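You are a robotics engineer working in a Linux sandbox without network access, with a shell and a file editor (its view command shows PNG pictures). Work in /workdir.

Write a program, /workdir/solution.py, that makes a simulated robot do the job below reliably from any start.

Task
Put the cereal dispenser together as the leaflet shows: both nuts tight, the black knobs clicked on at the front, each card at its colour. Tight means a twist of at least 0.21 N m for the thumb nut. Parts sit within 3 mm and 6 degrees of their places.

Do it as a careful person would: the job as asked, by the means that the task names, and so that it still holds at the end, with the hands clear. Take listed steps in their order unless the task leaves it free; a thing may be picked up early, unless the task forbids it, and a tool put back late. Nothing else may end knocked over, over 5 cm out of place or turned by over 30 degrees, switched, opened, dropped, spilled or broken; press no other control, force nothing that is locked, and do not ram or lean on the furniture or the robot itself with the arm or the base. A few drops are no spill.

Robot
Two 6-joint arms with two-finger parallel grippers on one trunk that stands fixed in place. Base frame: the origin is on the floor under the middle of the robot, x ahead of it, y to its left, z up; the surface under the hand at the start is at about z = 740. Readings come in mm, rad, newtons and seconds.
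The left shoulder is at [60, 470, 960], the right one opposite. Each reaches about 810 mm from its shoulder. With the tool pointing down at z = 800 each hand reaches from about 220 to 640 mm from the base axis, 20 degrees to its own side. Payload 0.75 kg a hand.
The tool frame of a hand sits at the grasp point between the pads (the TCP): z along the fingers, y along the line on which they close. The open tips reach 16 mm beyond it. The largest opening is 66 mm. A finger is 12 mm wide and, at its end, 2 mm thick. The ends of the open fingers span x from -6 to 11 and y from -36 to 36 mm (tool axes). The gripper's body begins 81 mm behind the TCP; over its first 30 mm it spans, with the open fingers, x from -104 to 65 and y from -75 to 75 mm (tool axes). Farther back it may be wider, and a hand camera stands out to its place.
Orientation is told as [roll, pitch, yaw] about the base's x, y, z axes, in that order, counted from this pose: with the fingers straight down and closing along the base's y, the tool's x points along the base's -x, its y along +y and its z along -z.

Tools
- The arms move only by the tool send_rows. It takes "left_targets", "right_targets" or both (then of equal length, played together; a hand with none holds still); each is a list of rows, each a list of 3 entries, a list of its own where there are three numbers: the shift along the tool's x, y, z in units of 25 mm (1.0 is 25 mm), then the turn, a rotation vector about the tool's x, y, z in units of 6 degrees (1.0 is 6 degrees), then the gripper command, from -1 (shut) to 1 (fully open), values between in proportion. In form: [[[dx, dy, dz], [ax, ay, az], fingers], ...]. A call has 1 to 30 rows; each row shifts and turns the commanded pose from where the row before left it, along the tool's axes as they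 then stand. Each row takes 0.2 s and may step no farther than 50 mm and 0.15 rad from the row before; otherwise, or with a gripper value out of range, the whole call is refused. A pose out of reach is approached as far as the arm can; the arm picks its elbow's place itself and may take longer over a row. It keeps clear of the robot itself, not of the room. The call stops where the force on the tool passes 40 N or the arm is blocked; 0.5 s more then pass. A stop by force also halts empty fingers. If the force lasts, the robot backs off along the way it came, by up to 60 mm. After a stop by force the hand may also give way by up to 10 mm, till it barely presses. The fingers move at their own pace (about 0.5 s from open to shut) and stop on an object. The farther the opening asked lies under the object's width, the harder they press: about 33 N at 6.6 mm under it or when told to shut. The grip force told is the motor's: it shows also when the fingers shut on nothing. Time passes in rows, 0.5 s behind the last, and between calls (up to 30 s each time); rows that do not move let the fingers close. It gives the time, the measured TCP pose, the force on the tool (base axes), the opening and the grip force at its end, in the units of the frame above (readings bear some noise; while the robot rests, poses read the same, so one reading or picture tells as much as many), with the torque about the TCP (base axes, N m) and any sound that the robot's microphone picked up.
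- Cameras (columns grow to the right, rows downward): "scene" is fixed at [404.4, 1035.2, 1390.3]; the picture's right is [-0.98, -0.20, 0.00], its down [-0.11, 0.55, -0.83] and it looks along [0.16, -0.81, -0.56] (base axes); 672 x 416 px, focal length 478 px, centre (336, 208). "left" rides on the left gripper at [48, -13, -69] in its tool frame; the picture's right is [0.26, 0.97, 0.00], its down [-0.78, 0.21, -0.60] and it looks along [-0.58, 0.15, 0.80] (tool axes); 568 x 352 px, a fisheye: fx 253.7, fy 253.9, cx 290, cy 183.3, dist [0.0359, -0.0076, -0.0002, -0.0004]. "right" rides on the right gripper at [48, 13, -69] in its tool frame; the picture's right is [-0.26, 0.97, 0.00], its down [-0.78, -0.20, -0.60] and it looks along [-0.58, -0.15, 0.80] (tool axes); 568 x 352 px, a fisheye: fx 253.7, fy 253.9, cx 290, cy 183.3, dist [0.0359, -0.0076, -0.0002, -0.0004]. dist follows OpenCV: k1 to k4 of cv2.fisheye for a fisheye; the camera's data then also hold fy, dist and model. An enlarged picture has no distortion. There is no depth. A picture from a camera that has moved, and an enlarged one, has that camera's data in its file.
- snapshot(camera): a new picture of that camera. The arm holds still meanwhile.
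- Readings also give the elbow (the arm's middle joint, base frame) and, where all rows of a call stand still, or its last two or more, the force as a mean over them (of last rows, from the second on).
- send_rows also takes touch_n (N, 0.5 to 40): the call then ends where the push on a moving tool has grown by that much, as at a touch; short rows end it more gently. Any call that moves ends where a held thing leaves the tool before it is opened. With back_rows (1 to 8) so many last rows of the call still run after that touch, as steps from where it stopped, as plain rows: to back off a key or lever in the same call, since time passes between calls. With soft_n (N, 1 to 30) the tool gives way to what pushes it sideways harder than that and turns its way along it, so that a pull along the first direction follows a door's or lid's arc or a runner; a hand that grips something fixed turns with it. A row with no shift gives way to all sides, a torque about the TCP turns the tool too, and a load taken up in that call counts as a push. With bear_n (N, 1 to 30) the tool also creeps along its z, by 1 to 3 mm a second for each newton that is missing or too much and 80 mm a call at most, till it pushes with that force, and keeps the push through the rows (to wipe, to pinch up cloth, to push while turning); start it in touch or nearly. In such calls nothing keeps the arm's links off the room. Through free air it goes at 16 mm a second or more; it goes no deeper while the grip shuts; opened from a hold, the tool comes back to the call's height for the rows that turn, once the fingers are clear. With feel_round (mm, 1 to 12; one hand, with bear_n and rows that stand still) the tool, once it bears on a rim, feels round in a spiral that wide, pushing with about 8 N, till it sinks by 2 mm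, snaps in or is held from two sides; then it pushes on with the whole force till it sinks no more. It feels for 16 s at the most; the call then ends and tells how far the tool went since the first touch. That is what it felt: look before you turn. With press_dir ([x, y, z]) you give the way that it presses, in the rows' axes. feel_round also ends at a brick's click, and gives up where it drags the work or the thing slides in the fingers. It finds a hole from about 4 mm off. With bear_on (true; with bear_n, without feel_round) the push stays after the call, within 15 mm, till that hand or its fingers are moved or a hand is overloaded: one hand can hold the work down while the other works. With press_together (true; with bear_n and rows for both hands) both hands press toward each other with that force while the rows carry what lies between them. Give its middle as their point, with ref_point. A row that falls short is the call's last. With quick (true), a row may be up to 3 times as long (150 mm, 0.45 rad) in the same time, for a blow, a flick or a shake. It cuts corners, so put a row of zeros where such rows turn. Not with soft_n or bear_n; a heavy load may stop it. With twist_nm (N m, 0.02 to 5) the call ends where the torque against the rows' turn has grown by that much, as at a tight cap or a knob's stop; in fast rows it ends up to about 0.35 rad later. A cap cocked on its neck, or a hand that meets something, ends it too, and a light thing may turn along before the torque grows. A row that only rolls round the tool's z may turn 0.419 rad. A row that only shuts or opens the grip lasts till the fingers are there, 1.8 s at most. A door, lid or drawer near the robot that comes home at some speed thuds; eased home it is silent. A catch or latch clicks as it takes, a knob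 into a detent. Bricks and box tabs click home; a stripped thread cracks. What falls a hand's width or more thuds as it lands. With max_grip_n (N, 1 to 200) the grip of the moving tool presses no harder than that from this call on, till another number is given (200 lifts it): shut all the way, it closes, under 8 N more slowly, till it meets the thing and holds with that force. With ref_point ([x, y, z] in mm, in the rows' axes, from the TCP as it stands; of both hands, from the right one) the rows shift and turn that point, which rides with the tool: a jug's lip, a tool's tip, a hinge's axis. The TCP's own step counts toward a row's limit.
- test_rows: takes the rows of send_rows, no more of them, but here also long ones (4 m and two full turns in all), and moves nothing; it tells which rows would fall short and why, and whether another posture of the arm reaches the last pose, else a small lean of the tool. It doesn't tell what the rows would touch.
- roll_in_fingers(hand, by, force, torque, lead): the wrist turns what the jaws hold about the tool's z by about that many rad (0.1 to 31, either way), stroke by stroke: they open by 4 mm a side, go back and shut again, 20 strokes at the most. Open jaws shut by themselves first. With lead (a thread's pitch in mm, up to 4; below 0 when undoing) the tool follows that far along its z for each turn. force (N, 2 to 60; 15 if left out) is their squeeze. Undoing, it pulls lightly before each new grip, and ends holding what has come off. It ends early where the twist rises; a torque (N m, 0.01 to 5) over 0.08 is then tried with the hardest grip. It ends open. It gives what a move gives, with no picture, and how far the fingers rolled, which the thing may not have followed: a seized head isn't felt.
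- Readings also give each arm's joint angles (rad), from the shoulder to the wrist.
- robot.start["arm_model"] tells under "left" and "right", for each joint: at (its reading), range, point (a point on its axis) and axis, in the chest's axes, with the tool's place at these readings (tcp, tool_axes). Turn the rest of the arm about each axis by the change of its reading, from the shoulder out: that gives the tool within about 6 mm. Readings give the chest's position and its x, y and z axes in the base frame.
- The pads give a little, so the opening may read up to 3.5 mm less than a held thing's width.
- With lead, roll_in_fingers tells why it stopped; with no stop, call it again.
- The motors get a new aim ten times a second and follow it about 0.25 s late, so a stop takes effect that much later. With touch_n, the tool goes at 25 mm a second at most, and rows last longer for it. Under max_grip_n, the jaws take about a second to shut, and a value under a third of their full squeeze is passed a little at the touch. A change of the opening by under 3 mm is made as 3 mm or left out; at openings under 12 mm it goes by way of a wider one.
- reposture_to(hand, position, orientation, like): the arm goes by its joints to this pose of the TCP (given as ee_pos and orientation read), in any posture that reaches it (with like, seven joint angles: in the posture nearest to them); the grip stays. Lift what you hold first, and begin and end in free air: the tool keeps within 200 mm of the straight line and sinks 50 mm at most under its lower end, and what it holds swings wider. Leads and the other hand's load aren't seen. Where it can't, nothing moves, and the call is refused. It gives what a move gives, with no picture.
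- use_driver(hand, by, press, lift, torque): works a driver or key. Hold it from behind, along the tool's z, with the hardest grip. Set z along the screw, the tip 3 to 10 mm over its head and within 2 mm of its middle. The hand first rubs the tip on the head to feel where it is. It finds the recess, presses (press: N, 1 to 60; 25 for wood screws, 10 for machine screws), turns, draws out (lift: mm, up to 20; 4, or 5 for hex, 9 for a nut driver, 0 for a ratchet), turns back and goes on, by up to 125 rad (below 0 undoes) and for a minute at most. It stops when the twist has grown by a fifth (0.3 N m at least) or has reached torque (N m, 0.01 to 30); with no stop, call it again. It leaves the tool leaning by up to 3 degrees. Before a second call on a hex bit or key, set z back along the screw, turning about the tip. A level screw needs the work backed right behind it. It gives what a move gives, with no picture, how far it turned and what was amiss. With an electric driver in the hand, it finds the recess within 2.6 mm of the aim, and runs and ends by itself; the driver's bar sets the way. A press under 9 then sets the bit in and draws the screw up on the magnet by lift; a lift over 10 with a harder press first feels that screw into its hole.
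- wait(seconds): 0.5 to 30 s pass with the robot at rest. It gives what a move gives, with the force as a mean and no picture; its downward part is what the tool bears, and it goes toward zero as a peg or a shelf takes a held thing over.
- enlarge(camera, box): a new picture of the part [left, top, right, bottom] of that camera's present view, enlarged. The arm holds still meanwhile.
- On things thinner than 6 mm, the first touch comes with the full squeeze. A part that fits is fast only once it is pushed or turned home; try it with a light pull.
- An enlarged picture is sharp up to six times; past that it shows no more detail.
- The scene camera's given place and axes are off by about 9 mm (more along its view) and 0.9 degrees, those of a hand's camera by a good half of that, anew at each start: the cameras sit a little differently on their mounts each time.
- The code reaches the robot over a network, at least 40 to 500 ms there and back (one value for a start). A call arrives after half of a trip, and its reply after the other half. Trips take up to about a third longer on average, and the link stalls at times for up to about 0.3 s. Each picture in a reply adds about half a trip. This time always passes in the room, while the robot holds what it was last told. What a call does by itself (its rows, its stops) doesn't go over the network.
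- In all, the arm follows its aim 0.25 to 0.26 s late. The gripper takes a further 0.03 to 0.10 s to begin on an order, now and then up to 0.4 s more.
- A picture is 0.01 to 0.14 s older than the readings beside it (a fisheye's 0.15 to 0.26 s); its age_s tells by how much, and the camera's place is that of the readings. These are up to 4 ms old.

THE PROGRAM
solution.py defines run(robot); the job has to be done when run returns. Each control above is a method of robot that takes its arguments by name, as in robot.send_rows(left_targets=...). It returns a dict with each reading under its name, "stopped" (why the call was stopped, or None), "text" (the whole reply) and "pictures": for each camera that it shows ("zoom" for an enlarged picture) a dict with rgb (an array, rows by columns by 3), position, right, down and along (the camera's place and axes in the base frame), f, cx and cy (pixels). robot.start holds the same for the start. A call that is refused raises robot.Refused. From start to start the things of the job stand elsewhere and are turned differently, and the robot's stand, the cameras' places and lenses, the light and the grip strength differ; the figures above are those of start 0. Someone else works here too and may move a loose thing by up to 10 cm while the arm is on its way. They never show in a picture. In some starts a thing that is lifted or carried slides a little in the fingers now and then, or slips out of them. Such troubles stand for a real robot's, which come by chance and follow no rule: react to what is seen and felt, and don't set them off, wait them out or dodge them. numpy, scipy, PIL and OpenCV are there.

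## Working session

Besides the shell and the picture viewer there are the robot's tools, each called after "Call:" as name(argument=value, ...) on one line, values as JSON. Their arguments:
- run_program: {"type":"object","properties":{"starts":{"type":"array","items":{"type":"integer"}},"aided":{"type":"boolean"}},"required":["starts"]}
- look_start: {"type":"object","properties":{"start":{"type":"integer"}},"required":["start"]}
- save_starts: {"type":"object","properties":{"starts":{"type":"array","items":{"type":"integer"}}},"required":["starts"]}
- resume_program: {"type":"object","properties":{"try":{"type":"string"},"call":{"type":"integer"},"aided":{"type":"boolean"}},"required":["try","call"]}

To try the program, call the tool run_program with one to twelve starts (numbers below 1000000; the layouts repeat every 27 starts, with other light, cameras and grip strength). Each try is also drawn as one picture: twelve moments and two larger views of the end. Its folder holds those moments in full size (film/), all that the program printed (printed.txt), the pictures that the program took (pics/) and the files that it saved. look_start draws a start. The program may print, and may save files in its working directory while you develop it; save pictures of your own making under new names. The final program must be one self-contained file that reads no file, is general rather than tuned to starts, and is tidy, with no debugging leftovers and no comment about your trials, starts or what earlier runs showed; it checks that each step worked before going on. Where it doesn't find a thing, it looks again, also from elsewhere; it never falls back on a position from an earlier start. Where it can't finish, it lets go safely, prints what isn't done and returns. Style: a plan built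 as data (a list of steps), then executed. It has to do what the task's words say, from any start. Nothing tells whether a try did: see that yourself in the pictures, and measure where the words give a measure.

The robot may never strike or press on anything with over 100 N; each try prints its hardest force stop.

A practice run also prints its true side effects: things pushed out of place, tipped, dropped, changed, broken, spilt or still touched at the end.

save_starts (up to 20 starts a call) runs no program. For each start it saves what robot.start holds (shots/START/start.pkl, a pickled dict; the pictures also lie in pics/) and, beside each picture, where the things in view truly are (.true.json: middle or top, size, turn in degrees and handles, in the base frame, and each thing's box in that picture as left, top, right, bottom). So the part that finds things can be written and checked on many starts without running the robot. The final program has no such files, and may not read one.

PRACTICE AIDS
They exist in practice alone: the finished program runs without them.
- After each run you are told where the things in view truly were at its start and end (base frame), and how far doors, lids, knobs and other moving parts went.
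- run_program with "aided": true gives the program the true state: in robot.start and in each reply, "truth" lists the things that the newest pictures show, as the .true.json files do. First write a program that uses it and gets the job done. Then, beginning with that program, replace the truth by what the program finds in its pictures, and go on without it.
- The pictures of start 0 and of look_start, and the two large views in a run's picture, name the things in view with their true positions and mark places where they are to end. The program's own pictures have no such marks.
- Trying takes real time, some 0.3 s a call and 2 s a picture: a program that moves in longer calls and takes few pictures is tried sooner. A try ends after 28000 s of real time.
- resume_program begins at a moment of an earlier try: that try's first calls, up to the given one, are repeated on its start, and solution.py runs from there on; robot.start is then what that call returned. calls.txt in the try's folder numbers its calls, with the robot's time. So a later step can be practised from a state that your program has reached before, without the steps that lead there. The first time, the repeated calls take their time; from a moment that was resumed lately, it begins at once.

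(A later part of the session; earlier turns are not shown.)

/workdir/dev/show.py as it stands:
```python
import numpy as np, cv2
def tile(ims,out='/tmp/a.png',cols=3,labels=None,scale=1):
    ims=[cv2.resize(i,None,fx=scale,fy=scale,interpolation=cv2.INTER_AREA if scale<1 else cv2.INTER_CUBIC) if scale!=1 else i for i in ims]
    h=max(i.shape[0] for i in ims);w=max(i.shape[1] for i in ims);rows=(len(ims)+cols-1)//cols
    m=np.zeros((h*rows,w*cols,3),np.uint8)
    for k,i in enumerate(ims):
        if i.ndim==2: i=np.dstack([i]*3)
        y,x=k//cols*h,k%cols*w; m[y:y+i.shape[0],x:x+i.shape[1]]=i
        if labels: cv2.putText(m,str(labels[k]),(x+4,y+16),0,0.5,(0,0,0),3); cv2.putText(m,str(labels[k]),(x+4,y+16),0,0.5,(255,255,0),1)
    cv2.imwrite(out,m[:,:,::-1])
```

```bash
cd /workdir; cat src/i_grips.py src/j_moves.py
```

```text
# ------------------------------------------------------------------------------------------------
# Grips and seats, and the choice of a hand and a grip that serve both to take a part and to put it.
# ------------------------------------------------------------------------------------------------

PAD = np.array([2.0, 0.0, 10.0])        # where the pads press, in the tool's frame
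QUARTERS = np.arange(4) * math.pi / 2
ALL_ROUND = np.arange(24) * math.pi / 12
TILTS = (0, 10, 20, 30, 40, 50, 60, 70, -15, -30)


@dataclass(eq=False)
class Grip:
    pose: np.ndarray        # the tool in the frame of the thing, once it is held
    before: np.ndarray      # the same before the fingers close; they turn a light thing to suit them
    width: float
    opening: float
    lift: float             # how far the hand has to rise to be well over the thing
    tilt: float
    cost: float


def pinches(kind, point, yaws, width, opening, tilts=TILTS, skews=(0,), cost=0.0, pad=PAD):
    """Grips at a point of the thing, leaning in these directions, that the fingers can come down to."""
    for yaw, tilt, skew_by in itertools.product(yaws, tilts, skews):
        held, before = (pose(point - R @ pad, R) for R in (aimed(yaw + s * DEG, tilt * DEG) for s in (0, skew_by)))
        fingers = apply(before, jaws_shape(opening).skin(7))
        fingers = fingers[fingers[:, 2] < kind.shape.bounds[1][2]]
        if all(kind.shape.distance(fingers + up * UP).min() > 1 for up in (0, 10, 25)):
            lift = kind.shape.bounds[1][2] - fingers[:, 2].min() + 25
            yield Grip(held, before, width, opening, lift, tilt,
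                       cost + (tilt / 35) ** 2 + 0.4 * (tilt < 0) + abs(skew_by) / 6)


def wall_pinches(kind, half, z, offsets, cost):
    for yaw, side, offset in itertools.product(QUARTERS, (-1, 1), offsets):
        yield from pinches(kind, rz(yaw) @ [offset, side * half, z], [yaw], 3, 24, skews=(0, -12, 12, -24, 24),
                           cost=cost + abs(offset) / 20)


@functools.lru_cache(None)
def grips(kind):
    lengthwise, crosswise, centred = QUARTERS[::2], QUARTERS[1::2], PAD * [0, 1, 1]
    ways = {
        STAND: [pinches(kind, (k * POST, AXIS, z), ALL_ROUND, 18, 48, tilts, pad=PAD / 2 - (0, 0, 1))
                for k in (-1, 1) for z, tilts in ((40, (40, 50)), (60, (60, 70)))],
        PAN: [pinches(kind, (0, 0, 14.5), lengthwise, 55, WIDE)],
        BRIDGE: [pinches(kind, (0, 0, 9), lengthwise, 59, WIDE)],
        CARD: [pinches(kind, (0, 0, 32), lengthwise, 4, 20)],
        NUT: [pinches(kind, (0, 0, 10.5), ALL_ROUND, 28.4, 44, (0, 20, 40), pad=centred)],
        CHUTE: [pinches(kind, (0, 0, 62), crosswise, 58, WIDE), pinches(kind, (0, 0, 42), lengthwise, 58, WIDE, cost=0.5),
                wall_pinches(kind, 27.5, 76, (0, 13), 1.5)],
        WHEEL: [pinches(kind, (0, PADDLES, 37.5), crosswise, 24.6, 34)],
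        KNOB: [pinches(kind, (0, 0, 14), ALL_ROUND, 32.4, 48, (0, 15, 30, 45), pad=centred)],
        HOPPER: [wall_pinches(kind, 46.5, 88, (0, -18), 0.0)],
        LID: [pinches(kind, (0, 0, 25), ALL_ROUND, 23.6, 40, pad=centred)],
    }
    found = [grip for way in ways[kind] for grip in way]
    return [grip for grip in found if not (kind is CHUTE and grip.width < 5 and abs(apply(grip.pose, PAD)[0]) < 10)]


@dataclass(eq=False)
class Seat:
    base: Thing | None      # what the part sits on; None for the table
    local: np.ndarray       # where, in the frame of the base
    depth: float = 0.0      # how far out of its seat the part is when it first meets the base
    play: float = 1.0

    @property
    def T(self):
        return self.local if self.base is None else self.base.T @ self.local

    def turned(self, turn):
        return Seat(self.base, self.local @ pose(R=rz(turn)), self.depth, self.play)

    def variants(self, kind):
        period = kind.period or math.pi / 6
        return [self.turned(k * period) for k in range(round(2 * math.pi / period))]

    def out(self, by):
        """The part's pose when it is that far out of its seat."""
        return self.T @ pose((0, 0, by))


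def strain(arm, poses, room=None, opening=WIDE):
    """How awkward it is for the arm to take these poses in turn; None if it can't, or has no room at the first."""
    path = []
    for T in poses:
        path.append(arm.solve(T))
        if path[-1] is None or np.abs(path[-1] - path[max(0, len(path) - 2)]).max() > 0.9:
            return None
    if room and not room.clear(path[0], opening):
        return None
    path = np.abs(path)
    excess = np.maximum(0, [0.95 - path[:, 2].min(), 0.6 - path[:, 4].min(), path[:, [3, 5]].max() - 2.4])
    return float((excess ** 2).sum() / 0.12 + 0.3 * path[0, 5])


def taking(arm, T, grip, room=None):
    """The strain of taking a thing that stands at T."""
    heights = 0, -5, grip.lift / 2, grip.lift + 8
    return strain(arm, (shifted(T @ grip.before, up * UP) for up in heights), room, grip.opening)


def putting(arm, seat, grip, room=None):
    """The strain of putting a thing into its seat, and of drawing the hand away."""
    lift = max(seat.depth + 22, grip.lift)
    return strain(arm, (seat.out(by) @ grip.pose for by in (0, -6, lift / 2, lift + 8)), room, grip.opening)


def cheapest(ways):
    return sorted(ways, key=lambda way: way[0])


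def holds(w, thing):
    """The ways of taking the thing where it is, as (cost, arm, grip), cheapest first."""
    if thing.parent in w.arms:
        return [(0.0, thing.parent, thing.grip)]
    rooms = {arm: Room(w, arm, touched=[thing, thing.seat and thing.seat.base], alone=True) for arm in w.arms}
    return cheapest((grip.cost + cost, arm, grip) for arm in w.arms for grip in grips(thing.kind)
                    if (cost := taking(arm, thing.T, grip, rooms[arm])) is not None)


def seating_ways(w, thing, ways, seat):
    """Those of these holds that also serve the seat, as (cost, arm, grip, seat), cheapest first."""
    rooms = {arm: Room(w, arm, [seat.base], [thing], True) for arm in w.arms}
    ways = [way for way in ways if thing.kind is not NUT or not way[2].tilt]
    return cheapest((cost + more, arm, grip, variant) for variant in seat.variants(thing.kind) for cost, arm, grip in ways
                    if (more := putting(arm, variant, grip, rooms[arm])) is not None)


def free_places(w, thing, keep_out):
    """Poses on the table, clear of the other things and of these polygons, with how roomy they are."""
    grid = Grid(4.0)
    table, free = grid.paint(np.zeros(grid.size, np.uint8), w.table, 1), np.ones(grid.size, np.uint8)
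    for polygon in [t.footprint for t in w.things if t is not thing and t.parent not in w.arms] + list(keep_out):
        grid.paint(free, polygon, 0)
    clearance = cv2.distanceTransform(free, cv2.DIST_L2, 3) * grid.cell * table
    corners = thing.kind.footprint(np.eye(4))
    rim = np.vstack([np.linspace(a, b, 12) for a, b in zip(corners, np.roll(corners, 1, 0))])
    centres = np.mgrid[240:700:16, -680:680:16].reshape(2, -1).T
    places = []
    for yaw in ALL_ROUND:
        room = grid.read(clearance, centres[:, None] + np.vstack([rim, rim / 2]) @ rz(yaw)[:2, :2].T).min(1)
        places += [(float(r), *centre, yaw) for centre, r in zip(centres[room >= 14], room[room >= 14])]
    return np.reshape(places, (-1, 4))


def way_aside(w, thing, ways, keep_out=(), seat=None):
    """A hold and a free place on the table from which the thing is easy to take, as (cost, arm, grip, seat).

    With a seat, the thing has to be easy to take there in a grip that serves the seat."""
    rooms = {arm: Room(w, arm, gone=[thing], alone=True) for arm in w.arms}
    onward = seat and seating_ways(w, thing, [(g.cost, arm, g) for arm in w.arms for g in grips(thing.kind) if g.cost < 2], seat)
    places = free_places(w, thing, keep_out)
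    reach = np.min([norm(places[:, 1:3] - arm.shoulder[:2], axis=1) for arm in w.arms], 0)
    costs = (norm(places[:, 1:3] - thing.T[:2, 3], axis=1) / 300 + np.maximum(0, 50 - places[:, 0]) / 15
             + np.maximum(0, np.abs(reach - 420) - 110) / 40)
    found = []
    for k in np.argsort(costs + 1.5 * np.random.default_rng(0).random(len(costs)))[:1500]:
        spot = Seat(None, on_table(*places[k, 1:]))
        there = next(((cost + more, arm, grip) for cost, arm, grip in ways[:30]
                      if (more := putting(arm, spot, grip, rooms[arm])) is not None), None)
        if there:
            again = next((cost + more for cost, arm, grip, _ in onward[:40]
                          if (more := taking(arm, spot.T, grip, rooms[arm])) is not None), None) if seat else 0
            if again is not None:
                found.append((costs[k] + there[0] + again, *there[1:], spot))
        if len(found) >= 40:
            break
    return cheapest(found)[0] if found else None
# ------------------------------------------------------------------------------------------------
# Taking and putting.
# ------------------------------------------------------------------------------------------------

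SEEN = 0.33         # the match from which a thing counts as seen where it is believed to be
SETTLED = 1.6       # how far out of its seat a part may be


class Moved(Trouble):
    """A thing was not where it was believed to be, and has been found again."""


def pad_pose(arm):
    return arm.T @ pose(PAD)


def approach(w, arm, thing, grip):
    """Come over the thing, make sure of where it is, come down round it and close the fingers."""
    make_room(w, arm, [arm.solve(thing.T @ grip.before)])
    travel(w, arm, shifted(thing.T @ grip.before, grip.lift * UP), grip.opening)
    anchor = thing.parent if thing.kind is CARD and thing.parent else thing
    if anchor.parent is None:
        w.loosen(anchor, 1.5 * ON_TABLE[0], 80 / anchor.kind.shape.radius * ON_TABLE[1])
    matches, views = observe(w, list(dict.fromkeys([anchor, thing])), thing.middle, thing.kind.shape.radius + 10, [arm, None])
    if matches[0] < SEEN:
        find_again(w, anchor, anchor.middle)
        raise Moved(f"the {anchor.kind.name} has been moved")
    if thing.kind.shape.marks and thing.parent is None:
        T = right_way_round([w.recall(view) for view in views], thing.kind, thing.T, w.bodies([thing]))
        if apart(T, thing.T)[1] > 1:
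            w.rest(thing, T, 1, 1)
            raise Moved(f"the {thing.kind.name} stands the other way round")
    T = thing.T @ grip.before
    slide(arm, shifted(T, (grip.lift - 19) * UP), 80)
    arm.settle(shifted(T, (grip.lift - 19) * UP), 1.2, tries=2)
    slide(arm, shifted(T, 1.5 * UP), 50, learn=False)
    if arm.T[2, 3] - T[2, 3] > 6.5:
        raise Trouble(f"the fingers didn't get down round the {thing.kind.name}")
    miss = arm.settle(T, 0.8, PAD, tries=2)
    width = arm.grip(0)
    note("gripped", thing.kind.name, arm.side, "tilt", grip.tilt, "miss", round(miss, 1), "width", width, "of", grip.width, arm.squeeze)  #dbg
    if not holding(arm, grip):
        raise Trouble(f"the fingers missed the {thing.kind.name}")


def holding(arm, grip):
    return max(0.8, grip.width - 5.5) < arm.width < grip.width + 3.5


def take(w, arm, thing, grip):
    """Take the thing and lift it out of where it is."""
    if arm.held is thing:
        return
    approach(w, arm, thing, grip)
    depth = thing.seat.depth if thing.seat else 11 * (thing.kind is CARD)
    w.put(thing, arm, arm.T @ inv(grip.pose), 0.2, 0.2)
    w.loosen(thing, (1.2, 0.4, 1.2), (1.5, 2, 1.5 + apart(grip.pose, grip.before)[1] / DEG / 4), pad_pose(arm))
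    arm.held, thing.grip, thing.seat = thing, grip, None
    slide(arm, shifted(arm.T, (depth + 25) * UP), 50, learn=False)
    check_hold(w, arm, [arm, None])


def check_hold(w, arm, cameras, also=(), point=None, radius=None):
    """Make sure that the thing is in the fingers, and see how it sits there."""
    thing = arm.held
    if not holding(arm, thing.grip):
        raise Trouble(f"the {thing.kind.name} has slipped out")
    w.loosen(thing, (1.5, 0.1, 1.5), (0.7, 3.5, 0.7), pad_pose(arm))
    point, radius = (thing.middle, thing.kind.shape.radius + 5) if point is None else (point, radius)
    matches, _ = observe(w, [*also, thing], point, radius, cameras)
    note("in hand", thing.kind.name, (twist_of(thing.local @ thing.grip.pose, PAD) * [1, 1, 1, 57, 57, 57]).round(1), np.round(matches, 2))  #dbg
    return matches


def let_go(w, arm, seat):
    """Open the fingers, believe the thing to be in the seat, and draw the hand away."""
    thing = arm.held
    arm.grip(thing.grip.opening)
    arm.held = None
    if seat.base is None:
        w.rest(thing, thing.T, 1.5, 2)
    else:
        w.put(thing, seat.base, seat.T, (0.7 * seat.play, 0.7 * seat.play, 0.3), (0.4, 0.4, 40 * seat.play / thing.kind.shape.radius))
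        thing.seat = seat
    slide(arm, shifted(arm.T, thing.grip.lift * seat.T[:3, 2]), 70, learn=False)


def set_down(w, arm, spot):
    """Stand the thing in the hand on the table."""
    thing = arm.held
    make_room(w, arm, [arm.solve(spot.T @ thing.grip.pose)])
    travel(w, arm, spot.out(22) @ inv(thing.local))
    check_hold(w, arm, [arm])
    slide(arm, spot.out(6) @ inv(thing.local), 60)
    slide(arm, spot.out(-1.5) @ inv(thing.local), 25, learn=False)
    let_go(w, arm, spot)
    observe(w, [thing], thing.middle, thing.kind.shape.radius + 10, [arm, None])


def offset(thing, seat):
    """How the thing stands to its seat: a twist in the seat's axes."""
    return twist_of(inv(seat.T) @ thing.T, np.zeros(3))


def line_up(w, arm, seat, cameras, out, aside=(0, 0)):
    """Hold the thing that far out of its seat, as exactly in line with it as the cameras can tell."""
    thing, stand = arm.held, w.of(STAND)[0]
    for look in range(3):
        w.loosen(stand, 0.5 * ON_TABLE[0], 0.2 * ON_TABLE[1])
        point = apply(seat.out(seat.depth), thing.kind.shape.middle * [1, 1, 0.3])
        matches = check_hold(w, arm, cameras, list(dict.fromkeys([stand, seat.base])), point, thing.kind.shape.radius + 25)
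        if matches[0] < 0.25:
            find_again(w, stand, stand.middle)
            raise Moved("the stand has been moved")
        T = seat.out(out) @ pose((*aside, 0)) @ inv(thing.local)
        length, turn = apart(arm.T, T)
        note("line up", thing.kind.name, (offset(thing, seat) * [1, 1, 1, 57, 57, 57]).round(2))  #dbg
        if length > 4:
            slide(arm, T, 40)
        miss = arm.settle(T, 0.35, thing.local[:3, 3])
        note("settled", round(miss, 2), (offset(thing, seat) * [1, 1, 1, 57, 57, 57]).round(2))  #dbg
        if length < 3 and turn < 1.5 * DEG:
            break


def sink(arm, seat, to, aside=(0, 0)):
    """Lower the thing in short steps till it is that far out of its seat, or is held up. Tells which."""
    thing = arm.held
    while True:
        aim = max(to, offset(thing, seat)[2] - 6.5)
        slide(arm, seat.out(aim) @ pose((*aside, 0)) @ inv(thing.local), 20, learn=False)
        out = offset(thing, seat)[2]
        note("sink", round(aim, 1), (offset(thing, seat) * [1, 1, 1, 57, 57, 57]).round(2), arm.force)  #dbg
        if aim <= to or out > aim + 3.2:
            return out < max(to, 0) + SETTLED


def insert(w, arm, seat):
    """Put the thing in the hand into its seat, with the other hand watching."""
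    thing = arm.held
    watching = watch(w, w.other(arm), seat.out(seat.depth)[:3, 3], arm.solve(seat.T @ thing.grip.pose))
    travel(w, arm, seat.out(seat.depth + 18) @ inv(thing.local))
    cameras = [arm, None] + [w.other(arm)] * watching
    for attempt in range(8):
        aside = 0.3 * attempt ** 0.8 * np.array([math.cos(2.4 * attempt), math.sin(2.4 * attempt)])
        line_up(w, arm, seat, cameras, seat.depth + 2.5, aside)
        if sink(arm, seat, -2.5, aside):
            check_hold(w, arm, cameras)
            miss = offset(thing, seat)
            note("seated", thing.kind.name, attempt, (miss * [1, 1, 1, 57, 57, 57]).round(2))  #dbg
            if miss[2] < SETTLED and norm(miss[3:5]) < 3 * DEG:
                return let_go(w, arm, seat)
        slide(arm, shifted(arm.T, (seat.depth + 3 - offset(thing, seat)[2]) * UP), 25, learn=False)
    raise Trouble(f"the {thing.kind.name} didn't go into its place")


def fetch(w, thing, seat):
    """Get the thing into a hand in a grip that serves the seat, by way of the table if need be."""
    for _ in range(3):
        ways = holds(w, thing)
        if not ways:
            raise Trouble(f"the {thing.kind.name} is out of reach")
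        direct = next(iter(seating_ways(w, thing, ways[:120], seat)), None)
        aside = None if direct and (direct[0] < 5 or thing.kind is CARD) else way_aside(w, thing, ways, seat=seat)
        note("ways", thing.kind.name, len(ways), *[way and (round(way[0], 1), way[1].side, way[2].tilt, way[3].T[:2, 3].round()) for way in (direct, aside)])  #dbg
        if direct and (aside is None or direct[0] < aside[0] + 0.5):
            _, arm, grip, seat = direct
            take(w, arm, thing, grip)
            return arm, seat
        if aside is None:
            break
        take(w, aside[1], thing, aside[2])
        set_down(w, aside[1], aside[3])
    raise Trouble(f"no grip on the {thing.kind.name} serves its place")
```

```bash
cd /workdir; cat src/k_stand.py src/l_steps.py dev/lib.py dev/harness.py dev/fake.py
```

```text
# ------------------------------------------------------------------------------------------------
# Bringing the stand within reach of both hands. It is too heavy to lift, so it is drawn by its posts.
# ------------------------------------------------------------------------------------------------

HOME = np.array([430.0, 0.0, -math.pi / 2])      # x, y and yaw
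HOME_PLAY = np.array([14.0, 18.0, 4 * DEG])
TRAIL = 230.0       # how far behind the drawn post the stand pivots


def post_of(states, k):
    """Where a post is, for stands at (x, y, yaw), as complex numbers."""
    return states[..., 0] + 1j * states[..., 1] + np.exp(1j * states[..., 2]) * (k * POST + 1j * AXIS)


def trailing(states, k, goals, steps):
    """The stand's (x, y, yaw) while a post is drawn straight to each goal, and the angle to the pull at first."""
    start = post_of(states, k)[..., None]
    way, share = goals[..., None] - start, np.linspace(0, 1, steps)
    first = wrap(states[..., 2:] + (k < 0) * math.pi - np.angle(way))
    yaw = states[..., 2:] + 2 * np.arctan(np.tan(first / 2) * np.exp(-np.abs(way) * share / TRAIL)) - first
    centre = start + way * share - np.exp(1j * yaw) * (k * POST + 1j * AXIS)
    return np.stack([centre.real, centre.imag, yaw], -1), np.abs(first[..., 0])


def from_home(states):
    return np.abs(np.concatenate([states[..., :2] - HOME[:2], wrap(states[..., 2:] - HOME[2])], -1)) / HOME_PLAY


class Obstacles:
    """Which things, as bits, a stand at some (x, y, yaw) would come near. Bit 0 is for the table's edge."""
    GRID, TURNS = Grid(5.0), 60

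    def __init__(self, w, stand, things):
        blank = np.zeros(self.GRID.size, np.int32)
        self.bits = np.array([self.GRID.paint(blank + 1, w.table, 0)] * self.TURNS)
        margins = [np.clip(gap(stand.footprint, thing.footprint) - 8, -4, 18) for thing in things]
        edges = [np.array(side) for side in zip(w.table, np.roll(w.table, 1, 0))]
        nearby = [(edge, -30, 1) for edge in edges] + [(t.footprint, m, 2 << k) for k, (t, m) in enumerate(zip(things, margins))]
        for turn, bits in enumerate(self.bits):
            for polygon, margin, bit in nearby:
                corners = rect(143 + margin, 65 + margin, 0) @ rz(turn * math.pi / self.TURNS).T
                bits |= self.GRID.paint(blank.copy(), (polygon[:, None] + corners[:, :2]).reshape(-1, 2), bit)

    def __call__(self, states):
        cells = self.GRID.cells(states)
        return self.bits[np.rint(states[..., 2] / math.pi * self.TURNS).astype(int) % self.TURNS, cells[..., 0], cells[..., 1]]


def plan_drags(w, stand, fixed):
    """Drags that bring the stand home with little to clear away: (post, states on the way, things in the way)."""
    things = [thing for thing in w.things if thing is not stand and thing.parent is None]
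    obstacles = Obstacles(w, stand, things)
    barred = 1 + sum(2 << k for k, thing in enumerate(things) if thing in fixed)
    shoulders = np.array([complex(*arm.shoulder[:2]) for arm in w.arms])
    steps = (np.array([50, 100, 170])[:, None] * np.exp(2j * math.pi * np.arange(16) / 16)).ravel()
    beside_home = (np.array([-8, 0, 25])[:, None] + 1j * np.array([0, -12, 12, -28, 28, -50, 50, -80, 80, -120, 120])).ravel()
    states, costs, plans = np.array([[*stand.T[:2, 3], yaw_of(stand.T)]]), np.zeros(1), [[]]
    met, best = obstacles(HOME[None]) & ~barred, (math.inf, None)
    for _ in range(9):
        options = []
        for k in (-1, 1):
            posts = post_of(states, k)[:, None]
            goals = np.hstack([posts + steps, posts * 0 + post_of(HOME, k) + beside_home])
            paths, angles = trailing(states[:, None], k, goals, 14)
            far = np.maximum(np.abs(goals[..., None] - shoulders), np.abs(posts[..., None] - shoulders)).min(-1)
            bits = np.bitwise_or.reduce(obstacles(paths[:, :, 1:]), axis=2)
            turns, lengths = np.abs(paths[:, :, -1, 2] - paths[:, :, 0, 2]), np.abs(goals - posts)
            good = (far < 705) & (bits & barred == 0) & (turns < 1.1) & (lengths > 8) & ((angles < 2.0) | (lengths < 40))
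            cost = costs[:, None] + 1 + lengths / 400 + np.maximum(0, far - 640) / 100 + np.maximum(0, angles - 1.7)
            options.append((np.nonzero(good)[0], np.full(good.sum(), k), paths[good], bits[good], cost[good]))
        source, post, paths, bits, cost = (np.concatenate(column) for column in zip(*options))
        ends, met_now = paths[:, -1], met[source] | bits
        total = cost + 2.0 * np.bitwise_count(met_now)
        miss = from_home(ends).max(1)
        left = sum(np.abs(post_of(ends, k) - post_of(HOME, k)) for k in (-1, 1)) / 150 + np.abs(wrap(ends[:, 2] - HOME[2]))
        order = np.argsort(total + np.where(miss < 0.75, 0.3 * miss, 1 + left))
        order = order[np.sort(np.unique(np.rint(ends[order] / [14, 14, 0.1]), axis=0, return_index=True)[1])][:300]
        plans = [plans[source[i]] + [(post[i], paths[i], bits[i])] for i in order]
        states, costs, met = ends[order], cost[order], met_now[order]
        arrived = [(total[i] + 0.3 * miss[i], plan) for i, plan in zip(order, plans) if miss[i] < 0.75]
        best = min([best] + arrived, key=lambda option: option[0])
        if not len(order) or total[order].min() + 1 > best[0]:
            break
    if best[1] is None:
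        raise Trouble("no way was found to bring the stand within reach")
    return [(k, path, [thing for i, thing in enumerate(things) if bits & (2 << i)]) for k, path, bits in best[1]]


def drag(w, stand, k, states):
    """Draw the stand by a post through these (x, y, yaw), or as far as a hand can."""
    poses, options = [on_table(*state) for state in states], []
    rooms = {arm: Room(w, arm, gone=[stand], alone=True) for arm in w.arms}
    for cost, arm, grip in holds(w, stand):
        if apply(grip.pose, PAD)[0] * k > 0:
            path = [arm.solve(shifted(T @ grip.pose, 4 * UP)) for T in poses]
            count = next((i for i, q in enumerate(path) if q is None or np.abs(q - path[max(0, i - 1)]).max() > 0.5
                          or (i % 2 and not rooms[arm].clear(q, grip.opening))), len(path))
            last = taking(arm, poses[count - 1], grip) if count > 2 else None
            if last is not None:
                options.append((cost + last + len(path) - count, arm, grip, path[:count]))
    if not options:
        raise Trouble("no hand reaches the stand's post")
    _, arm, grip, path = min(options, key=lambda option: option[0])
    make_room(w, arm, path[::3] + path[-1:])
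    approach(w, arm, stand, grip)
    note("drag", k, arm.side, len(path), states[0] * [1, 1, 57], states[len(path) - 1] * [1, 1, 57])  #dbg
    length = apart(arm.tool(path[0]), arm.tool(path[-1]))[0]
    lag = np.zeros(6)
    for piece in [path[:1]] + np.array_split(path[1:], min(len(path) - 1, 1 + length // 35)) + [path[-1:]]:
        if arm.follow(piece + lag, 60, learn=False, start=arm.goal):
            break
        lag = np.clip(lag + 0.8 * (piece[-1] - arm.q), -0.07, 0.07)
        note("  dragging", (twist_of(arm.T @ inv(arm.tool(piece[-1])), arm.T[:3, 3]) * [1, 1, 1, 57, 57, 57]).round(1), (1000 * lag).round(), arm.force, arm.width)  #dbg
    else:
        arm.follow([arm.solve(shifted(arm.T, (poses[0] @ grip.pose - arm.T)[2, 3] * UP))], 30, learn=False, start=arm.goal)
    T = arm.T @ inv(grip.pose)
    arm.grip(grip.opening)
    note("  let go", (twist_of(arm.T @ inv(T @ grip.pose), arm.T[:3, 3]) * [1, 1, 1, 57, 57, 57]).round(1))  #dbg
    w.rest(stand, T, 5, 0.5)
    w.loosen(stand, 0, 5 * ON_TABLE[1], stand.T @ pose((k * POST, AXIS, 0)))
    slide(arm, shifted(arm.T, grip.lift * UP), 80, learn=False)
    if observe(w, [stand], stand.middle, 190, [None, arm], starts=64)[0][0] < 0.45:
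        find_again(w, stand, stand.middle)
    note("dragged to", stand.T[:2, 3], round(yaw_of(stand.T) / DEG, 1), "hand said", T[:2, 3], round(yaw_of(T) / DEG, 1))  #dbg


def bring_stand(w):
    stand = w.of(STAND)[0]
    fixed = w.of(LEAFLET) + w.of(RACK)
    for _ in range(30):
        if from_home(np.array([*stand.T[:2, 3], yaw_of(stand.T)])).max() < 1:
            return
        drags = plan_drags(w, stand, fixed)
        note("drags", *[(int(k), (path[-1] * [1, 1, 57]).round(), [t.kind.name for t in things]) for k, path, things in drags])  #dbg
        k, states, in_the_way = drags[0]
        if not in_the_way:
            drag(w, stand, k, states)
            continue
        swept = [apply(on_table(*state), rect(158, 80, 0))[:, :2] for _, path, _ in drags for state in path[1:]]
        for thing in sorted(in_the_way, key=lambda thing: (thing.parent not in w.arms, -thing.kind.shape.radius)):
            way = way_aside(w, thing, holds(w, thing), swept)
            note("aside", thing.kind.name, way and (round(way[0], 1), way[1].side, way[2].tilt, way[3].T[:2, 3].round()))  #dbg
            if way:
                take(w, way[1], thing, way[2])
                set_down(w, way[1], way[3])
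                break
        else:
            fixed = fixed + in_the_way
    raise Trouble("the stand didn't get to its place")
# ------------------------------------------------------------------------------------------------
# The steps, and the plan.
# ------------------------------------------------------------------------------------------------

LEFT, RIGHT, MIDDLE = -1, 1, 0


def seated(w, kind, side):
    """The part of this kind that is in its place on this side of the stand."""
    stand = w.of(STAND)[0]
    return stand if kind is STAND else next(
        (thing for thing in w.of(kind) if thing.seat and (kind.count == 1 or apply(inv(stand.T), thing.middle)[0] * side > 0)), None)


def seat_for(w, kind, side):
    """Where a part belongs. It is told in the axes of the stand, from the part that it sits on."""
    on, where, depth, play = {
        PAN: (STAND, (0, AXIS, 6), 6, 1.0),
        CARD: (STAND, (side * STATION, -50, 6), 12, 0.5),
        BRIDGE: (STAND, (0, AXIS, POST_TOP), STUD_TOP - POST_TOP, 0.6),
        NUT: (STAND, (side * POST, AXIS, BRIDGE_TOP), STUD_TOP - BRIDGE_TOP, 0.1),
        CHUTE: (BRIDGE, (side * STATION, 0, CHUTE_FOOT - POST_TOP), 24, 0.5),
        WHEEL: (CHUTE, (0, -PADDLES, 35), 49, 1.5),
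        KNOB: (WHEEL, (0, -40.5 + 12, 20), 12, 0.2),
        HOPPER: (CHUTE, (0, 0, 74), 10, 0.5),
        LID: (HOPPER, (0, 0, 98 - 7.7), 7.7, 1.5),
    }[kind]
    base = seated(w, on, side)
    turn = round(yaw_of(inv(base.T) @ w.of(STAND)[0].T) / (math.pi / 2)) * math.pi / 2
    return Seat(base, pose(R=rz(turn)) @ pose(where, rx(math.pi / 2 * (kind is KNOB))), depth, play)


def next_part(w, kind, side):
    """The part in a hand, or else the loose one that lies farthest to that side."""
    loose = [thing for thing in w.of(kind) if thing.seat is None]
    return min(loose, key=lambda thing: (thing.parent not in w.arms, side * thing.middle[1]))


def fit_part(w, kind, side):
    thing = next_part(w, kind, side)
    insert(w, *fetch(w, thing, seat_for(w, kind, side)))


def shades(w, things, points):
    """The colours at these points of each thing, on a scale that brightness shifts evenly."""
    middle = np.mean([apply(thing.T, spot).mean(0) for thing, spot in zip(things, points)], 0)
    views = [zoom(w, None, middle, 110)]
    for arm in sorted(w.arms, key=lambda arm: norm(arm.shoulder - middle)):
        if not arm.held and watch(w, arm, middle):
            views = observe(w, list(dict.fromkeys(things)), middle, 100, [arm, None])[1]
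            break
    for view in filter(None, views):
        colours = [w.recall(view).colour(apply(thing.T, spot), thing.body, w.bodies([thing])) for thing, spot in zip(things, points)]
        if all(colour is not None for colour in colours):
            note("colours", things[0].kind.name, view_name(w, view), *colours)  #dbg
            return np.log(np.array(colours) + 22)
    raise Trouble(f"the colours on the {things[0].kind.name} were not seen")


def match_cards(w):
    """Learn on which side of the stand each card belongs, from its colour and those of the labels."""
    across = np.linspace(-25, 25, 13)
    face = np.array(list(itertools.product(across, (-2.1, 2.1), (26, 30, 34, 38))))
    label = np.array(list(itertools.product(across, (-65.3,), (5, 7, 9, 11, 13))))
    cards = shades(w, w.of(CARD), [face, face])
    labels = shades(w, w.of(STAND) * 2, [label + (side * STATION, 0, 0) for side in (LEFT, RIGHT)])
    differences = [pair[0] - pair[1] - 0.7 * (pair[0] - pair[1]).mean() for pair in (cards, labels)]
    note("card differences", *differences)  #dbg
    w.cards = dict(zip((LEFT, RIGHT), w.of(CARD)[::1 if differences[0] @ differences[1] > 0 else -1]))


def fit_card(w, side):
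    insert(w, *fetch(w, w.cards[side], seat_for(w, CARD, side)))


def recover(w):
    """Get the hands out of whatever went wrong, and find again what has slipped out of them."""
    for arm in w.arms:
        arm.rest()
        thing = arm.held
        if thing and holding(arm, thing.grip):
            continue
        arm.held = None
        if arm.opening < 1:
            arm.grip(min(WIDE, arm.width + 16))
        if thing:
            near = thing.middle
            w.rest(thing, thing.T, 3, 3)
            find_again(w, thing, near)


@dataclass
class Step:
    name: str
    action: object
    details: tuple = ()


def both(name, action, *details):
    return [Step(f"{word} {name}", action, (*details, side)) for word, side in (("left", LEFT), ("right", RIGHT))]


PLAN = [
    Step("finding the parts", survey),
    Step("stand within reach", bring_stand),
    Step("crumb pan in its recess", fit_part, (PAN, MIDDLE)),
    Step("telling the cards' colours", match_cards),
    *both("card in its slot", fit_card),
    Step("bridge on the posts", fit_part, (BRIDGE, MIDDLE)),
    *both("chute in the bridge", fit_part, CHUTE),
    *both("wheel in its chute", fit_part, WHEEL),
    *both("hopper on its chute", fit_part, HOPPER),
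    *both("lid on its hopper", fit_part, LID),
]


def perform(w, step):
    """Do a step, trying again after trouble. Tells whether it is done."""
    for attempt in range(6):
        try:
            if attempt:
                recover(w)
            step.action(w, *step.details)
            return True
        except (Trouble, w.robot.Refused) as trouble:
            print(f"{step.name}: {trouble}")
            note("TROUBLE", step.name, trouble)  #dbg
    return False
import os,glob,sys,pickle,time,json
os.environ['OPENBLAS_NUM_THREADS']='1'
for _f in sorted(glob.glob('/workdir/src/[a-z]_*.py')):
    exec(compile(open(_f).read(),_f,'exec'))
from show import tile
np.set_printoptions(precision=2,suppress=True,linewidth=160)
def overlay(view,bodies,others=(),col=(0,255,0),im=None,most=2500,up=1):
    if im is None: im=cv2.resize(view.rgb,None,fx=up,fy=up,interpolation=cv2.INTER_CUBIC) if up>1 else view.rgb.copy()
    p,_=view.edge_points(bodies,others,most)
    if len(p):
        for u in np.rint((view.project(p)+.5)*up-.5).astype(int):
            if 0<=u[1]<im.shape[0] and 0<=u[0]<im.shape[1]: im[u[1],u[0]]=col
    return im
DEV={'robot':None,'log':None,'t0':time.time(),'pic':0}
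def note(*a,level=1):
    r=DEV['robot']; line=(f'[{r.n} {r.t:.0f}s {time.time()-DEV["t0"]:.0f}w] ' if r else '')+('. ' if level>1 else '')+' '.join(map(str,a))
    if DEV['log']: DEV['log'].write(line+'\n')
    elif level<=DEV.get('level',1): print(line)
def view_name(w,v): return (v.camera.parent.side if v.camera.parent else 'scene')+('' if v.fisheye else 'Z')
def dump_views(w,views,name=None):
    if not DEV['log']: return
    ims=[]
    for v in views:
        if v is None: continue
        w.recall(v); im=(255*(v.rgb/255.)**.75).astype(np.uint8)
        for t in w.things: overlay(v,[t.body],w.bodies([t]),(255,0,255) if t.parent in w.arms else (0,255,0),im,most=500)
        ims.append(im if im.shape[1]<700 else cv2.resize(im,(672,416),interpolation=cv2.INTER_AREA))
    if ims: tile(ims,f'v{DEV["robot"].n:04d}_{name or "survey"}.jpg',4 if len(ims)>6 else 3)
def keep_case(w,things,views):
    if DEV.get('case'): DEV['case'](w,things,views)
from lib import *
import lib,io,traceback
class Counter:
    def __init__(s,robot,n0=0): s._r=robot; s.start=robot.start; s.Refused=robot.Refused; s.n=n0; s.t=0; s.truth=None
    def __getattr__(s,k):
        f=getattr(s._r,k)
        def g(**kw):
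            r=f(**kw); s.n+=1; s.t=r.get('time',s.t)
            if r.get('truth'): s.truth=r['truth']
            if r.get('stopped') or k=='roll_in_fingers' or 'ound' in r['text'].split('\n')[0]: note('CALL',k,r.get('stopped'),'|',' '.join(l for l in r['text'].split('\n') if not l.startswith(('left_','right_','chest','time')))[:300])
            elif any(x in r['text'] for x in('click','thud','crack')): note('SOUND',[l for l in r['text'].split('\n') if any(x in l for x in('click','thud','crack'))])
            return r
        return g
KINDS={k:v for k,v in vars(lib).items() if isinstance(v,Kind)}
class P(pickle.Pickler):
    def persistent_id(s,o):
        if isinstance(o,Counter): return 'robot'
        if isinstance(o,Kind): return next((k for k,v in KINDS.items() if v is o),None)
def save(w,name):
    P(open(name,'wb')).dump((w,w.robot.start))
def restore(name,robot):
    class U(pickle.Unpickler):
        def persistent_load(s,i): return robot if i=='robot' else KINDS[i]
    w,start=U(open(name,'rb')).load(); robot.start=start
    return w
def begin(robot,resume=None,n0=0):
    c=Counter(robot,n0); lib.DEV['robot']=c; lib.DEV['log']=open('log.txt','w',buffering=1)
    if resume: return restore(resume,c)
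    c.start={k:v for k,v in robot.start.items()}
    return World(c)
import re
def brief(w): return ' '.join(f'{t.kind.name[:3]}{np.r_[t.T[:3,3]-[0,0,740],yaw_of(t.T)/DEG].round().astype(int).tolist()}'.replace(' ','') for t in w.things)
def drive(robot,upto=None,frm=None,after=None):
    """frm=(run, index of the last step done)"""
    start=re.search(r'start(\d+)',os.getcwd()).group(1); first=0
    if frm:
        f=glob.glob(f'/workdir/runs/{frm[0]:03d}_start{start}*/state_{frm[1]}_*.pkl')[0]; first=frm[1]+1
        w=begin(robot,f,int(f.rsplit('_',1)[1][:-4]))
    else: w=begin(robot)
    try:
        for k,step in list(enumerate(lib.PLAN))[first:upto]:
            note('STEP',k,step.name)
            if not perform(w,step): note('FAILED',k,step.name); break
            save(w,f'state_{k}_{w.robot.n}.pkl')
            if k<2: note(brief(w))
        else:
            if after: after(w)
    except Exception: note('ERROR',traceback.format_exc())
    note('END',brief(w))
    return w
def _case(w,things,views):
    for v in views:
        a=v.camera.parent
        if a and v.fisheye:
            d=apart(v.told,a.reading@w.mounts[a.side])
            if d[0]>.4: note('CREEP',a.side,round(d[0],2),round(d[1]*57,2),v.picture.get('age_s'))
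    if not os.path.exists('/workdir/dev/KEEP'): return
    V=[(dict(v.picture,rgb=cv2.imencode('.jpg',v.rgb,[cv2.IMWRITE_JPEG_QUALITY,98,cv2.IMWRITE_JPEG_SAMPLING_FACTOR,cv2.IMWRITE_JPEG_SAMPLING_FACTOR_444])[1]),v.camera.parent) for v in views]
    P(open(f'case_{w.robot.n:04d}.pkl','wb')).dump((w,things,V))
lib.DEV['case']=_case
def case(f):
    class U(pickle.Unpickler):
        def persistent_load(s,i): return None if i=='robot' else KINDS[i]
    w,things,V=U(open(f,'rb')).load()
    return w,things,[w.view(dict(p,rgb=cv2.imdecode(p['rgb'],1)),a) for p,a in V]
_send=Arm.send
def _logged(s,rows,**o):
    q0=s.q; aim=s.aim; r=_send(s,rows,**o)
    pickle.dump(dict(n=s.robot.n,side=s.side,rows=len(rows),q0=q0,q=s.q,aim=aim,goal=s.goal,way=s.way.copy(),edges=s.edges.copy(),force=s.force,torque=s.reply[s.side+'_torque'],held=s.held and s.held.kind.name,by=[f.name for f in traceback.extract_stack()[-6:-1]],stopped=r,o=o),open('moves.pkl','ab'))
    return r
Arm.send=_logged
def moves(d):
    f=open(f'/workdir/runs/{d}/moves.pkl','rb'); out=[]
    while True:
        try: out.append(pickle.load(f))
        except EOFError: return out
from lib import *
import lib,lay,random
NAMES={'cereal stand':STAND,'crumb pan':PAN,'bridge board':BRIDGE,'cereal chute':CHUTE,'paddle wheel':WHEEL,'cereal hopper':HOPPER,'hopper lid':LID,'thumb nut':NUT,'wheel knob':KNOB}
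class R: pass
STAT={}
def follow(self,path,speed=220.,opening=None,learn=True,**k):
    STAT['t']=STAT.get('t',0)+.2*len(self.paced(np.array([self.q,*path]),speed))+.7; self.q=np.array(path[-1]); self.aim=self.goal=self.q
    if opening is not None and not self.held: self.width=self.opening=opening
def grip(self,o,**k):
    self.opening=o; self.width=o or 20; return self.width
lib.Arm.follow=follow; lib.Arm.grip=grip
lib.holding=lambda a,g:True
lib.observe=lambda w,things,*a,**k:([1]*len(things),[])
lib.right_way_round=lambda v,k,T,o:T
lib.sink=lambda arm,seat,to,aside=0:(slide(arm,seat.out(0)@inv(arm.held.local)),True)[1]
def world(s,seed=0):
    rng=np.random.default_rng(seed+s); r=R(); r.start=pickle.load(open(f'/workdir/shots/{s}/start.pkl','rb')); w=World(r)
    for a in w.arms:
        a.nudge(rng.normal(size=24)*ARM_DOUBT*.6); a.q=a.solve(parked(a))
    cards=[]
    for t in lay.layout(s):
        c=t['centre']; T=on_table(c[0],c[1],t['yaw']*DEG)
        if t['name']=='name card':
            if all(norm(T[:2,3]-P[:2,3])>20 for P in cards): cards.append(T)
            continue
        k=NAMES[t['name']]
        if all(norm(T[:2,3]-x.T[:2,3])>15 for x in w.of(k)): w.rest(Thing(k),T,1,1)
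    T=cards[0].copy(); T[:3,3]=(cards[0][:3,3]+cards[-1][:3,3])/2; w.rest(Thing(FULL_RACK),T,1,1)
    for k in KIT:
        while len(w.of(k))<k.count:
            T=on_table(rng.uniform(380,560),rng.uniform(-380,-150),rng.uniform(0,6))
            if all(gap(k.footprint(T),x.footprint)>15 for x in w.things): w.rest(Thing(k),T,1,1)
    x=w.of(PAN)[0].T[0,3]+370; y=w.of(BRIDGE)[0].T[1,3]+340
    while True:
        T=on_table(x,y,-math.pi/2)
        if all(gap(LEAFLET.footprint(T),t.footprint)>10 for t in w.things): break
        x+=5
    w.rest(Thing(LEAFLET),T,1,1)
    w.table=surely_table(w); unpack_rack(w)
    return w
def draw(w,label=''):
    im=np.full((280,480,3),255,np.uint8); P=lambda p:np.array([240-p[:,1]*.36,280-(p[:,0]-180)*.36]).T.astype(np.int32)
    for t in w.things: cv2.polylines(im,[P(t.footprint)],True,{STAND:(0,0,0),WHEEL:(255,0,0),CHUTE:(0,160,0),HOPPER:(0,128,255)}.get(t.kind,(160,100,0)),1)
    cv2.polylines(im,[P(w.table)],True,(200,200,200))
    cv2.putText(im,label,(5,20),0,.5,(0,0,0)); return im
if __name__=='__main__':
    lines=[]; verbose=len(sys.argv)==2
    def nt(*a,level=1):
        if a[0] in('ways','aside','drags','drag'): lines.append(a); verbose and print('  ',*a)
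    lib.note=nt; ims=[]
    for s in (map(int,sys.argv[1:]) if sys.argv[1:] else range(27)):
        w=world(s); lines.clear(); t0=time.time(); STAT.clear(); res='ok'
        try:
            bring_stand(w); ims.append(draw(w,str(s)))
            for kind,side in [(PAN,0),(CARD,-1),(CARD,1),(BRIDGE,0)]+[(k,sd) for k in (NUT,CHUTE,WHEEL,KNOB,HOPPER,LID) for sd in(-1,1)]:
                fit_part(w,kind,side)
        except Trouble as e:
            res=str(e)
            if verbose: raise
        ways=[a for a in lines if a[0]=='ways']
        print(s,res,'| drags',sum(a[0]=='drag' for a in lines),'aside',[a[1]+('' if a[2] else '!') for a in lines if a[0]=='aside'],'| staged',[a[1] for a in ways if a[4] and (not a[3] or a[3][0]>=a[4][0]+.5)],'max',max([a[3][0] for a in ways if a[3]],default=0),round(time.time()-t0),'s cpu',round(STAT.get('t',0)),'s',flush=True)
    if ims: tile(ims,'/tmp/a.png',4)
```

Call:
run_program(starts=[43,52,39,60])

```text
start 43: the program ran to its end; ended at 533 s after 324 calls; force stops 0; side effects: none; picture: runs/015_start43/film.png
truly, at the start (base frame, mm): cereal stand middle [485.0, 80.0, 806.0], turned -90.0 degrees; crumb pan middle [261.0, 73.0, 749.0], turned -91.0 degrees; bridge board middle [352.0, 75.0, 746.0], turned -94.0 degrees; cereal chute middle [640.0, 101.0, 782.0], turned -136.0 degrees; paddle wheel middle [371.0, 263.0, 760.0], turned -90.0 degrees; cereal hopper middle [540.0, 312.0, 789.0], turned -97.0 degrees; hopper lid middle [486.0, 446.0, 756.0], turned -67.0 degrees; cereal chute middle [640.0, -13.0, 782.0], turned -125.0 degrees; paddle wheel middle [343.0, -134.0, 760.0], turned -92.0 degrees; cereal hopper middle [615.0, -169.0, 789.0], turned 125.0 degrees; hopper lid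 middle [569.0, -355.0, 756.0], turned -114.0 degrees; name card middle [320.0, -331.0, 766.0], turned -91.0 degrees; name card middle [368.0, -332.0, 766.0], turned -91.0 degrees; thumb nut middle [256.0, 260.0, 747.0], turned -112.0 degrees; wheel knob middle [359.0, 347.0, 751.0], turned 160.0 degrees; thumb nut middle [250.0, -124.0, 747.0], turned -97.0 degrees
truly, at the end (base frame, mm): cereal stand middle [425.0, 4.0, 806.0], turned -91.0 degrees; crumb pan middle [445.0, 4.0, 756.0], turned -91.0 degrees; bridge board middle [377.0, 536.0, 746.0], turned 16.0 degrees; cereal chute middle [640.0, 101.0, 782.0], turned -136.0 degrees; paddle wheel middle [371.0, 263.0, 760.0], turned -90.0 degrees; cereal hopper middle [540.0, 312.0, 789.0], turned -97.0 degrees; hopper lid middle [486.0, 446.0, 756.0], turned -67.0 degrees; cereal chute middle [640.0, -13.0, 782.0], turned -125.0 degrees; paddle wheel middle [466.0, -245.0, 760.0], turned -105.0 degrees; cereal hopper middle [615.0, -169.0, 789.0], turned 125.0 degrees; hopper lid middle [569.0, -355.0, 756.0], turned -114.0 degrees; name card middle [320.0, -331.0, 766.0], turned -91.0 degrees; name card middle [368.0, -332.0, 766.0], turned -91.0 degrees; thumb nut middle [256.0, 260.0, 747.0], turned -112.0 degrees; wheel knob middle [359.0, 347.0, 751.0], turned 160.0 degrees; thumb nut middle [250.0, -124.0, 747.0], turned -97.0 degrees

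start 52: the program ran to its end; ended at 210 s after 149 calls; force stops 0; side effects: none; picture: runs/015_start52/film.png
truly, at the start (base frame, mm): cereal stand middle [476.0, -27.0, 806.0], turned -92.0 degrees; crumb pan middle [274.0, -30.0, 749.0], turned -92.0 degrees; bridge board middle [355.0, -7.0, 746.0], turned -89.0 degrees; cereal chute middle [286.0, 343.0, 782.0], turned -27.0 degrees; paddle wheel middle [343.0, 236.0, 760.0], turned -84.0 degrees; cereal hopper middle [545.0, 289.0, 789.0], turned -7.0 degrees; hopper lid middle [514.0, 459.0, 756.0], turned 169.0 degrees; cereal chute middle [356.0, -324.0, 782.0], turned -89.0 degrees; paddle wheel middle [420.0, -225.0, 760.0], turned -105.0 degrees; cereal hopper middle [650.0, -185.0, 789.0], turned 121.0 degrees; hopper lid middle [586.0, -399.0, 756.0], turned -137.0 degrees; name card middle [273.0, -410.0, 766.0], turned -93.0 degrees; name card middle [321.0, -413.0, 766.0], turned -93.0 degrees; thumb nut middle [283.0, 122.0, 747.0], turned -111.0 degrees; wheel knob middle [522.0, 180.0, 751.0], turned -54.0 degrees; thumb nut middle [255.0, -161.0, 747.0], turned -88.0 degrees
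truly, at the end (base frame, mm): cereal stand middle [438.0, -1.0, 806.0], turned -88.0 degrees; crumb pan middle [459.0, -1.0, 756.0], turned -88.0 degrees; bridge board middle [486.0, -326.0, 746.0], turned -135.0 degrees; cereal chute middle [286.0, 343.0, 782.0], turned -27.0 degrees; paddle wheel middle [343.0, 236.0, 760.0], turned -84.0 degrees; cereal hopper middle [545.0, 289.0, 789.0], turned -7.0 degrees; hopper lid middle [514.0, 459.0, 756.0], turned 169.0 degrees; cereal chute middle [356.0, -324.0, 782.0], turned -89.0 degrees; paddle wheel middle [420.0, -225.0, 760.0], turned -105.0 degrees; cereal hopper middle [650.0, -185.0, 789.0], turned 121.0 degrees; hopper lid middle [586.0, -399.0, 756.0], turned -137.0 degrees; name card middle [273.0, -410.0, 766.0], turned -93.0 degrees; name card middle [321.0, -413.0, 766.0], turned -93.0 degrees; thumb nut middle [283.0, 122.0, 747.0], turned -111.0 degrees; thumb nut middle [255.0, -161.0, 747.0], turned -88.0 degrees; wheel knob middle [333.0, -252.0, 751.0], turned -103.0 degrees

start 39: the program ran to its end; ended at 331 s after 179 calls; force stops 0; side effects: none; picture: runs/015_start39/film.png
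truly, at the start (base frame, mm): cereal stand middle [478.0, -21.0, 806.0], turned -88.0 degrees; crumb pan middle [281.0, -30.0, 749.0], turned -87.0 degrees; bridge board middle [361.0, -20.0, 746.0], turned -90.0 degrees; cereal chute middle [434.0, 191.0, 782.0], turned -86.0 degrees; paddle wheel middle [301.0, 215.0, 760.0], turned -75.0 degrees; cereal hopper middle [555.0, 230.0, 789.0], turned -115.0 degrees; hopper lid middle [313.0, 354.0, 756.0], turned 156.0 degrees; cereal chute middle [622.0, -3.0, 782.0], turned -59.0 degrees; paddle wheel middle [311.0, -257.0, 760.0], turned -110.0 degrees; cereal hopper middle [664.0, -247.0, 789.0], turned 153.0 degrees; hopper lid middle [628.0, -460.0, 756.0], turned 151.0 degrees; name card middle [344.0, -431.0, 766.0], turned -63.0 degrees; name card middle [387.0, -410.0, 766.0], turned -63.0 degrees; thumb nut middle [276.0, 109.0, 747.0], turned -110.0 degrees; wheel knob middle [440.0, 278.0, 751.0], turned -76.0 degrees; thumb nut middle [267.0, -338.0, 747.0], turned -15.0 degrees
truly, at the end (base frame, mm): cereal stand middle [434.0, -2.0, 806.0], turned -89.0 degrees; crumb pan middle [453.0, -4.0, 757.0], turned -89.0 degrees; bridge board middle [499.0, 427.0, 746.0], turned -14.0 degrees; cereal chute middle [451.0, 348.0, 782.0], turned -105.0 degrees; paddle wheel middle [301.0, 215.0, 760.0], turned -75.0 degrees; cereal hopper middle [555.0, 230.0, 789.0], turned -115.0 degrees; hopper lid middle [313.0, 354.0, 756.0], turned 156.0 degrees; cereal chute middle [622.0, -3.0, 782.0], turned -59.0 degrees; paddle wheel middle [311.0, -257.0, 760.0], turned -110.0 degrees; cereal hopper middle [664.0, -247.0, 789.0], turned 153.0 degrees; hopper lid middle [628.0, -460.0, 756.0], turned 151.0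 degrees; name card middle [344.0, -431.0, 766.0], turned -63.0 degrees; name card middle [387.0, -410.0, 766.0], turned -63.0 degrees; thumb nut middle [276.0, 109.0, 747.0], turned -110.0 degrees; wheel knob middle [440.0, 278.0, 751.0], turned -76.0 degrees; wheel knob middle [492.0, -326.0, 751.0], turned 25.0 degrees
stand within reach: the stand has been moved

start 60: the program ran to its end; ended at 351 s after 257 calls; force stops 0; side effects: none; picture: runs/015_start60/film.png
truly, at the start (base frame, mm): cereal stand middle [594.0, -126.0, 806.0], turned -29.0 degrees; crumb pan middle [280.0, -107.0, 749.0], turned -90.0 degrees; bridge board middle [371.0, -132.0, 746.0], turned -97.0 degrees; cereal chute middle [302.0, 231.0, 782.0], turned -179.0 degrees; paddle wheel middle [347.0, 114.0, 760.0], turned -98.0 degrees; cereal hopper middle [581.0, 89.0, 789.0], turned 108.0 degrees; hopper lid middle [557.0, 269.0, 756.0], turned -110.0 degrees; cereal chute middle [441.0, -330.0, 782.0], turned -105.0 degrees; paddle wheel middle [318.0, -351.0, 760.0], turned -106.0 degrees; cereal hopper middle [609.0, -371.0, 789.0], turned -82.0 degrees; hopper lid middle [566.0, -542.0, 756.0], turned 97.0 degrees; name card middle [312.0, -477.0, 766.0], turned -86.0 degrees; name card middle [360.0, -473.0, 766.0], turned -86.0 degrees; thumb nut middle [253.0, 85.0, 747.0], turned 97.0 degrees; wheel knob middle [458.0, 102.0, 751.0], turned -65.0 degrees; thumb nut middle [288.0, -265.0, 747.0], turned -82.0 degrees
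truly, at the end (base frame, mm): cereal stand middle [418.0, 1.0, 806.0], turned -88.0 degrees; crumb pan middle [438.0, 0.0, 756.0], turned -88.0 degrees; bridge board middle [379.0, 375.0, 746.0], turned -165.0 degrees; cereal chute middle [302.0, 231.0, 782.0], turned -179.0 degrees; paddle wheel middle [412.0, 263.0, 760.0], turned -165.0 degrees; cereal hopper middle [581.0, 89.0, 789.0], turned 108.0 degrees; hopper lid middle [557.0, 269.0, 756.0], turned -110.0 degrees; cereal chute middle [441.0, -330.0, 782.0], turned -105.0 degrees; paddle wheel middle [318.0, -351.0, 760.0], turned -106.0 degrees; cereal hopper middle [609.0, -371.0, 789.0], turned -82.0 degrees; hopper lid middle [566.0, -542.0, 756.0], turned 97.0 degrees; name card middle [312.0, -477.0, 766.0], turned -86.0 degrees; name card middle [360.0, -473.0, 766.0], turned -86.0 degrees; thumb nut middle [253.0, 85.0, 747.0], turned 97.0 degrees; wheel knob middle [589.0, 423.0, 751.0], turned -37.0 degrees; thumb nut middle [288.0, -265.0, 747.0], turned -82.0 degrees
```

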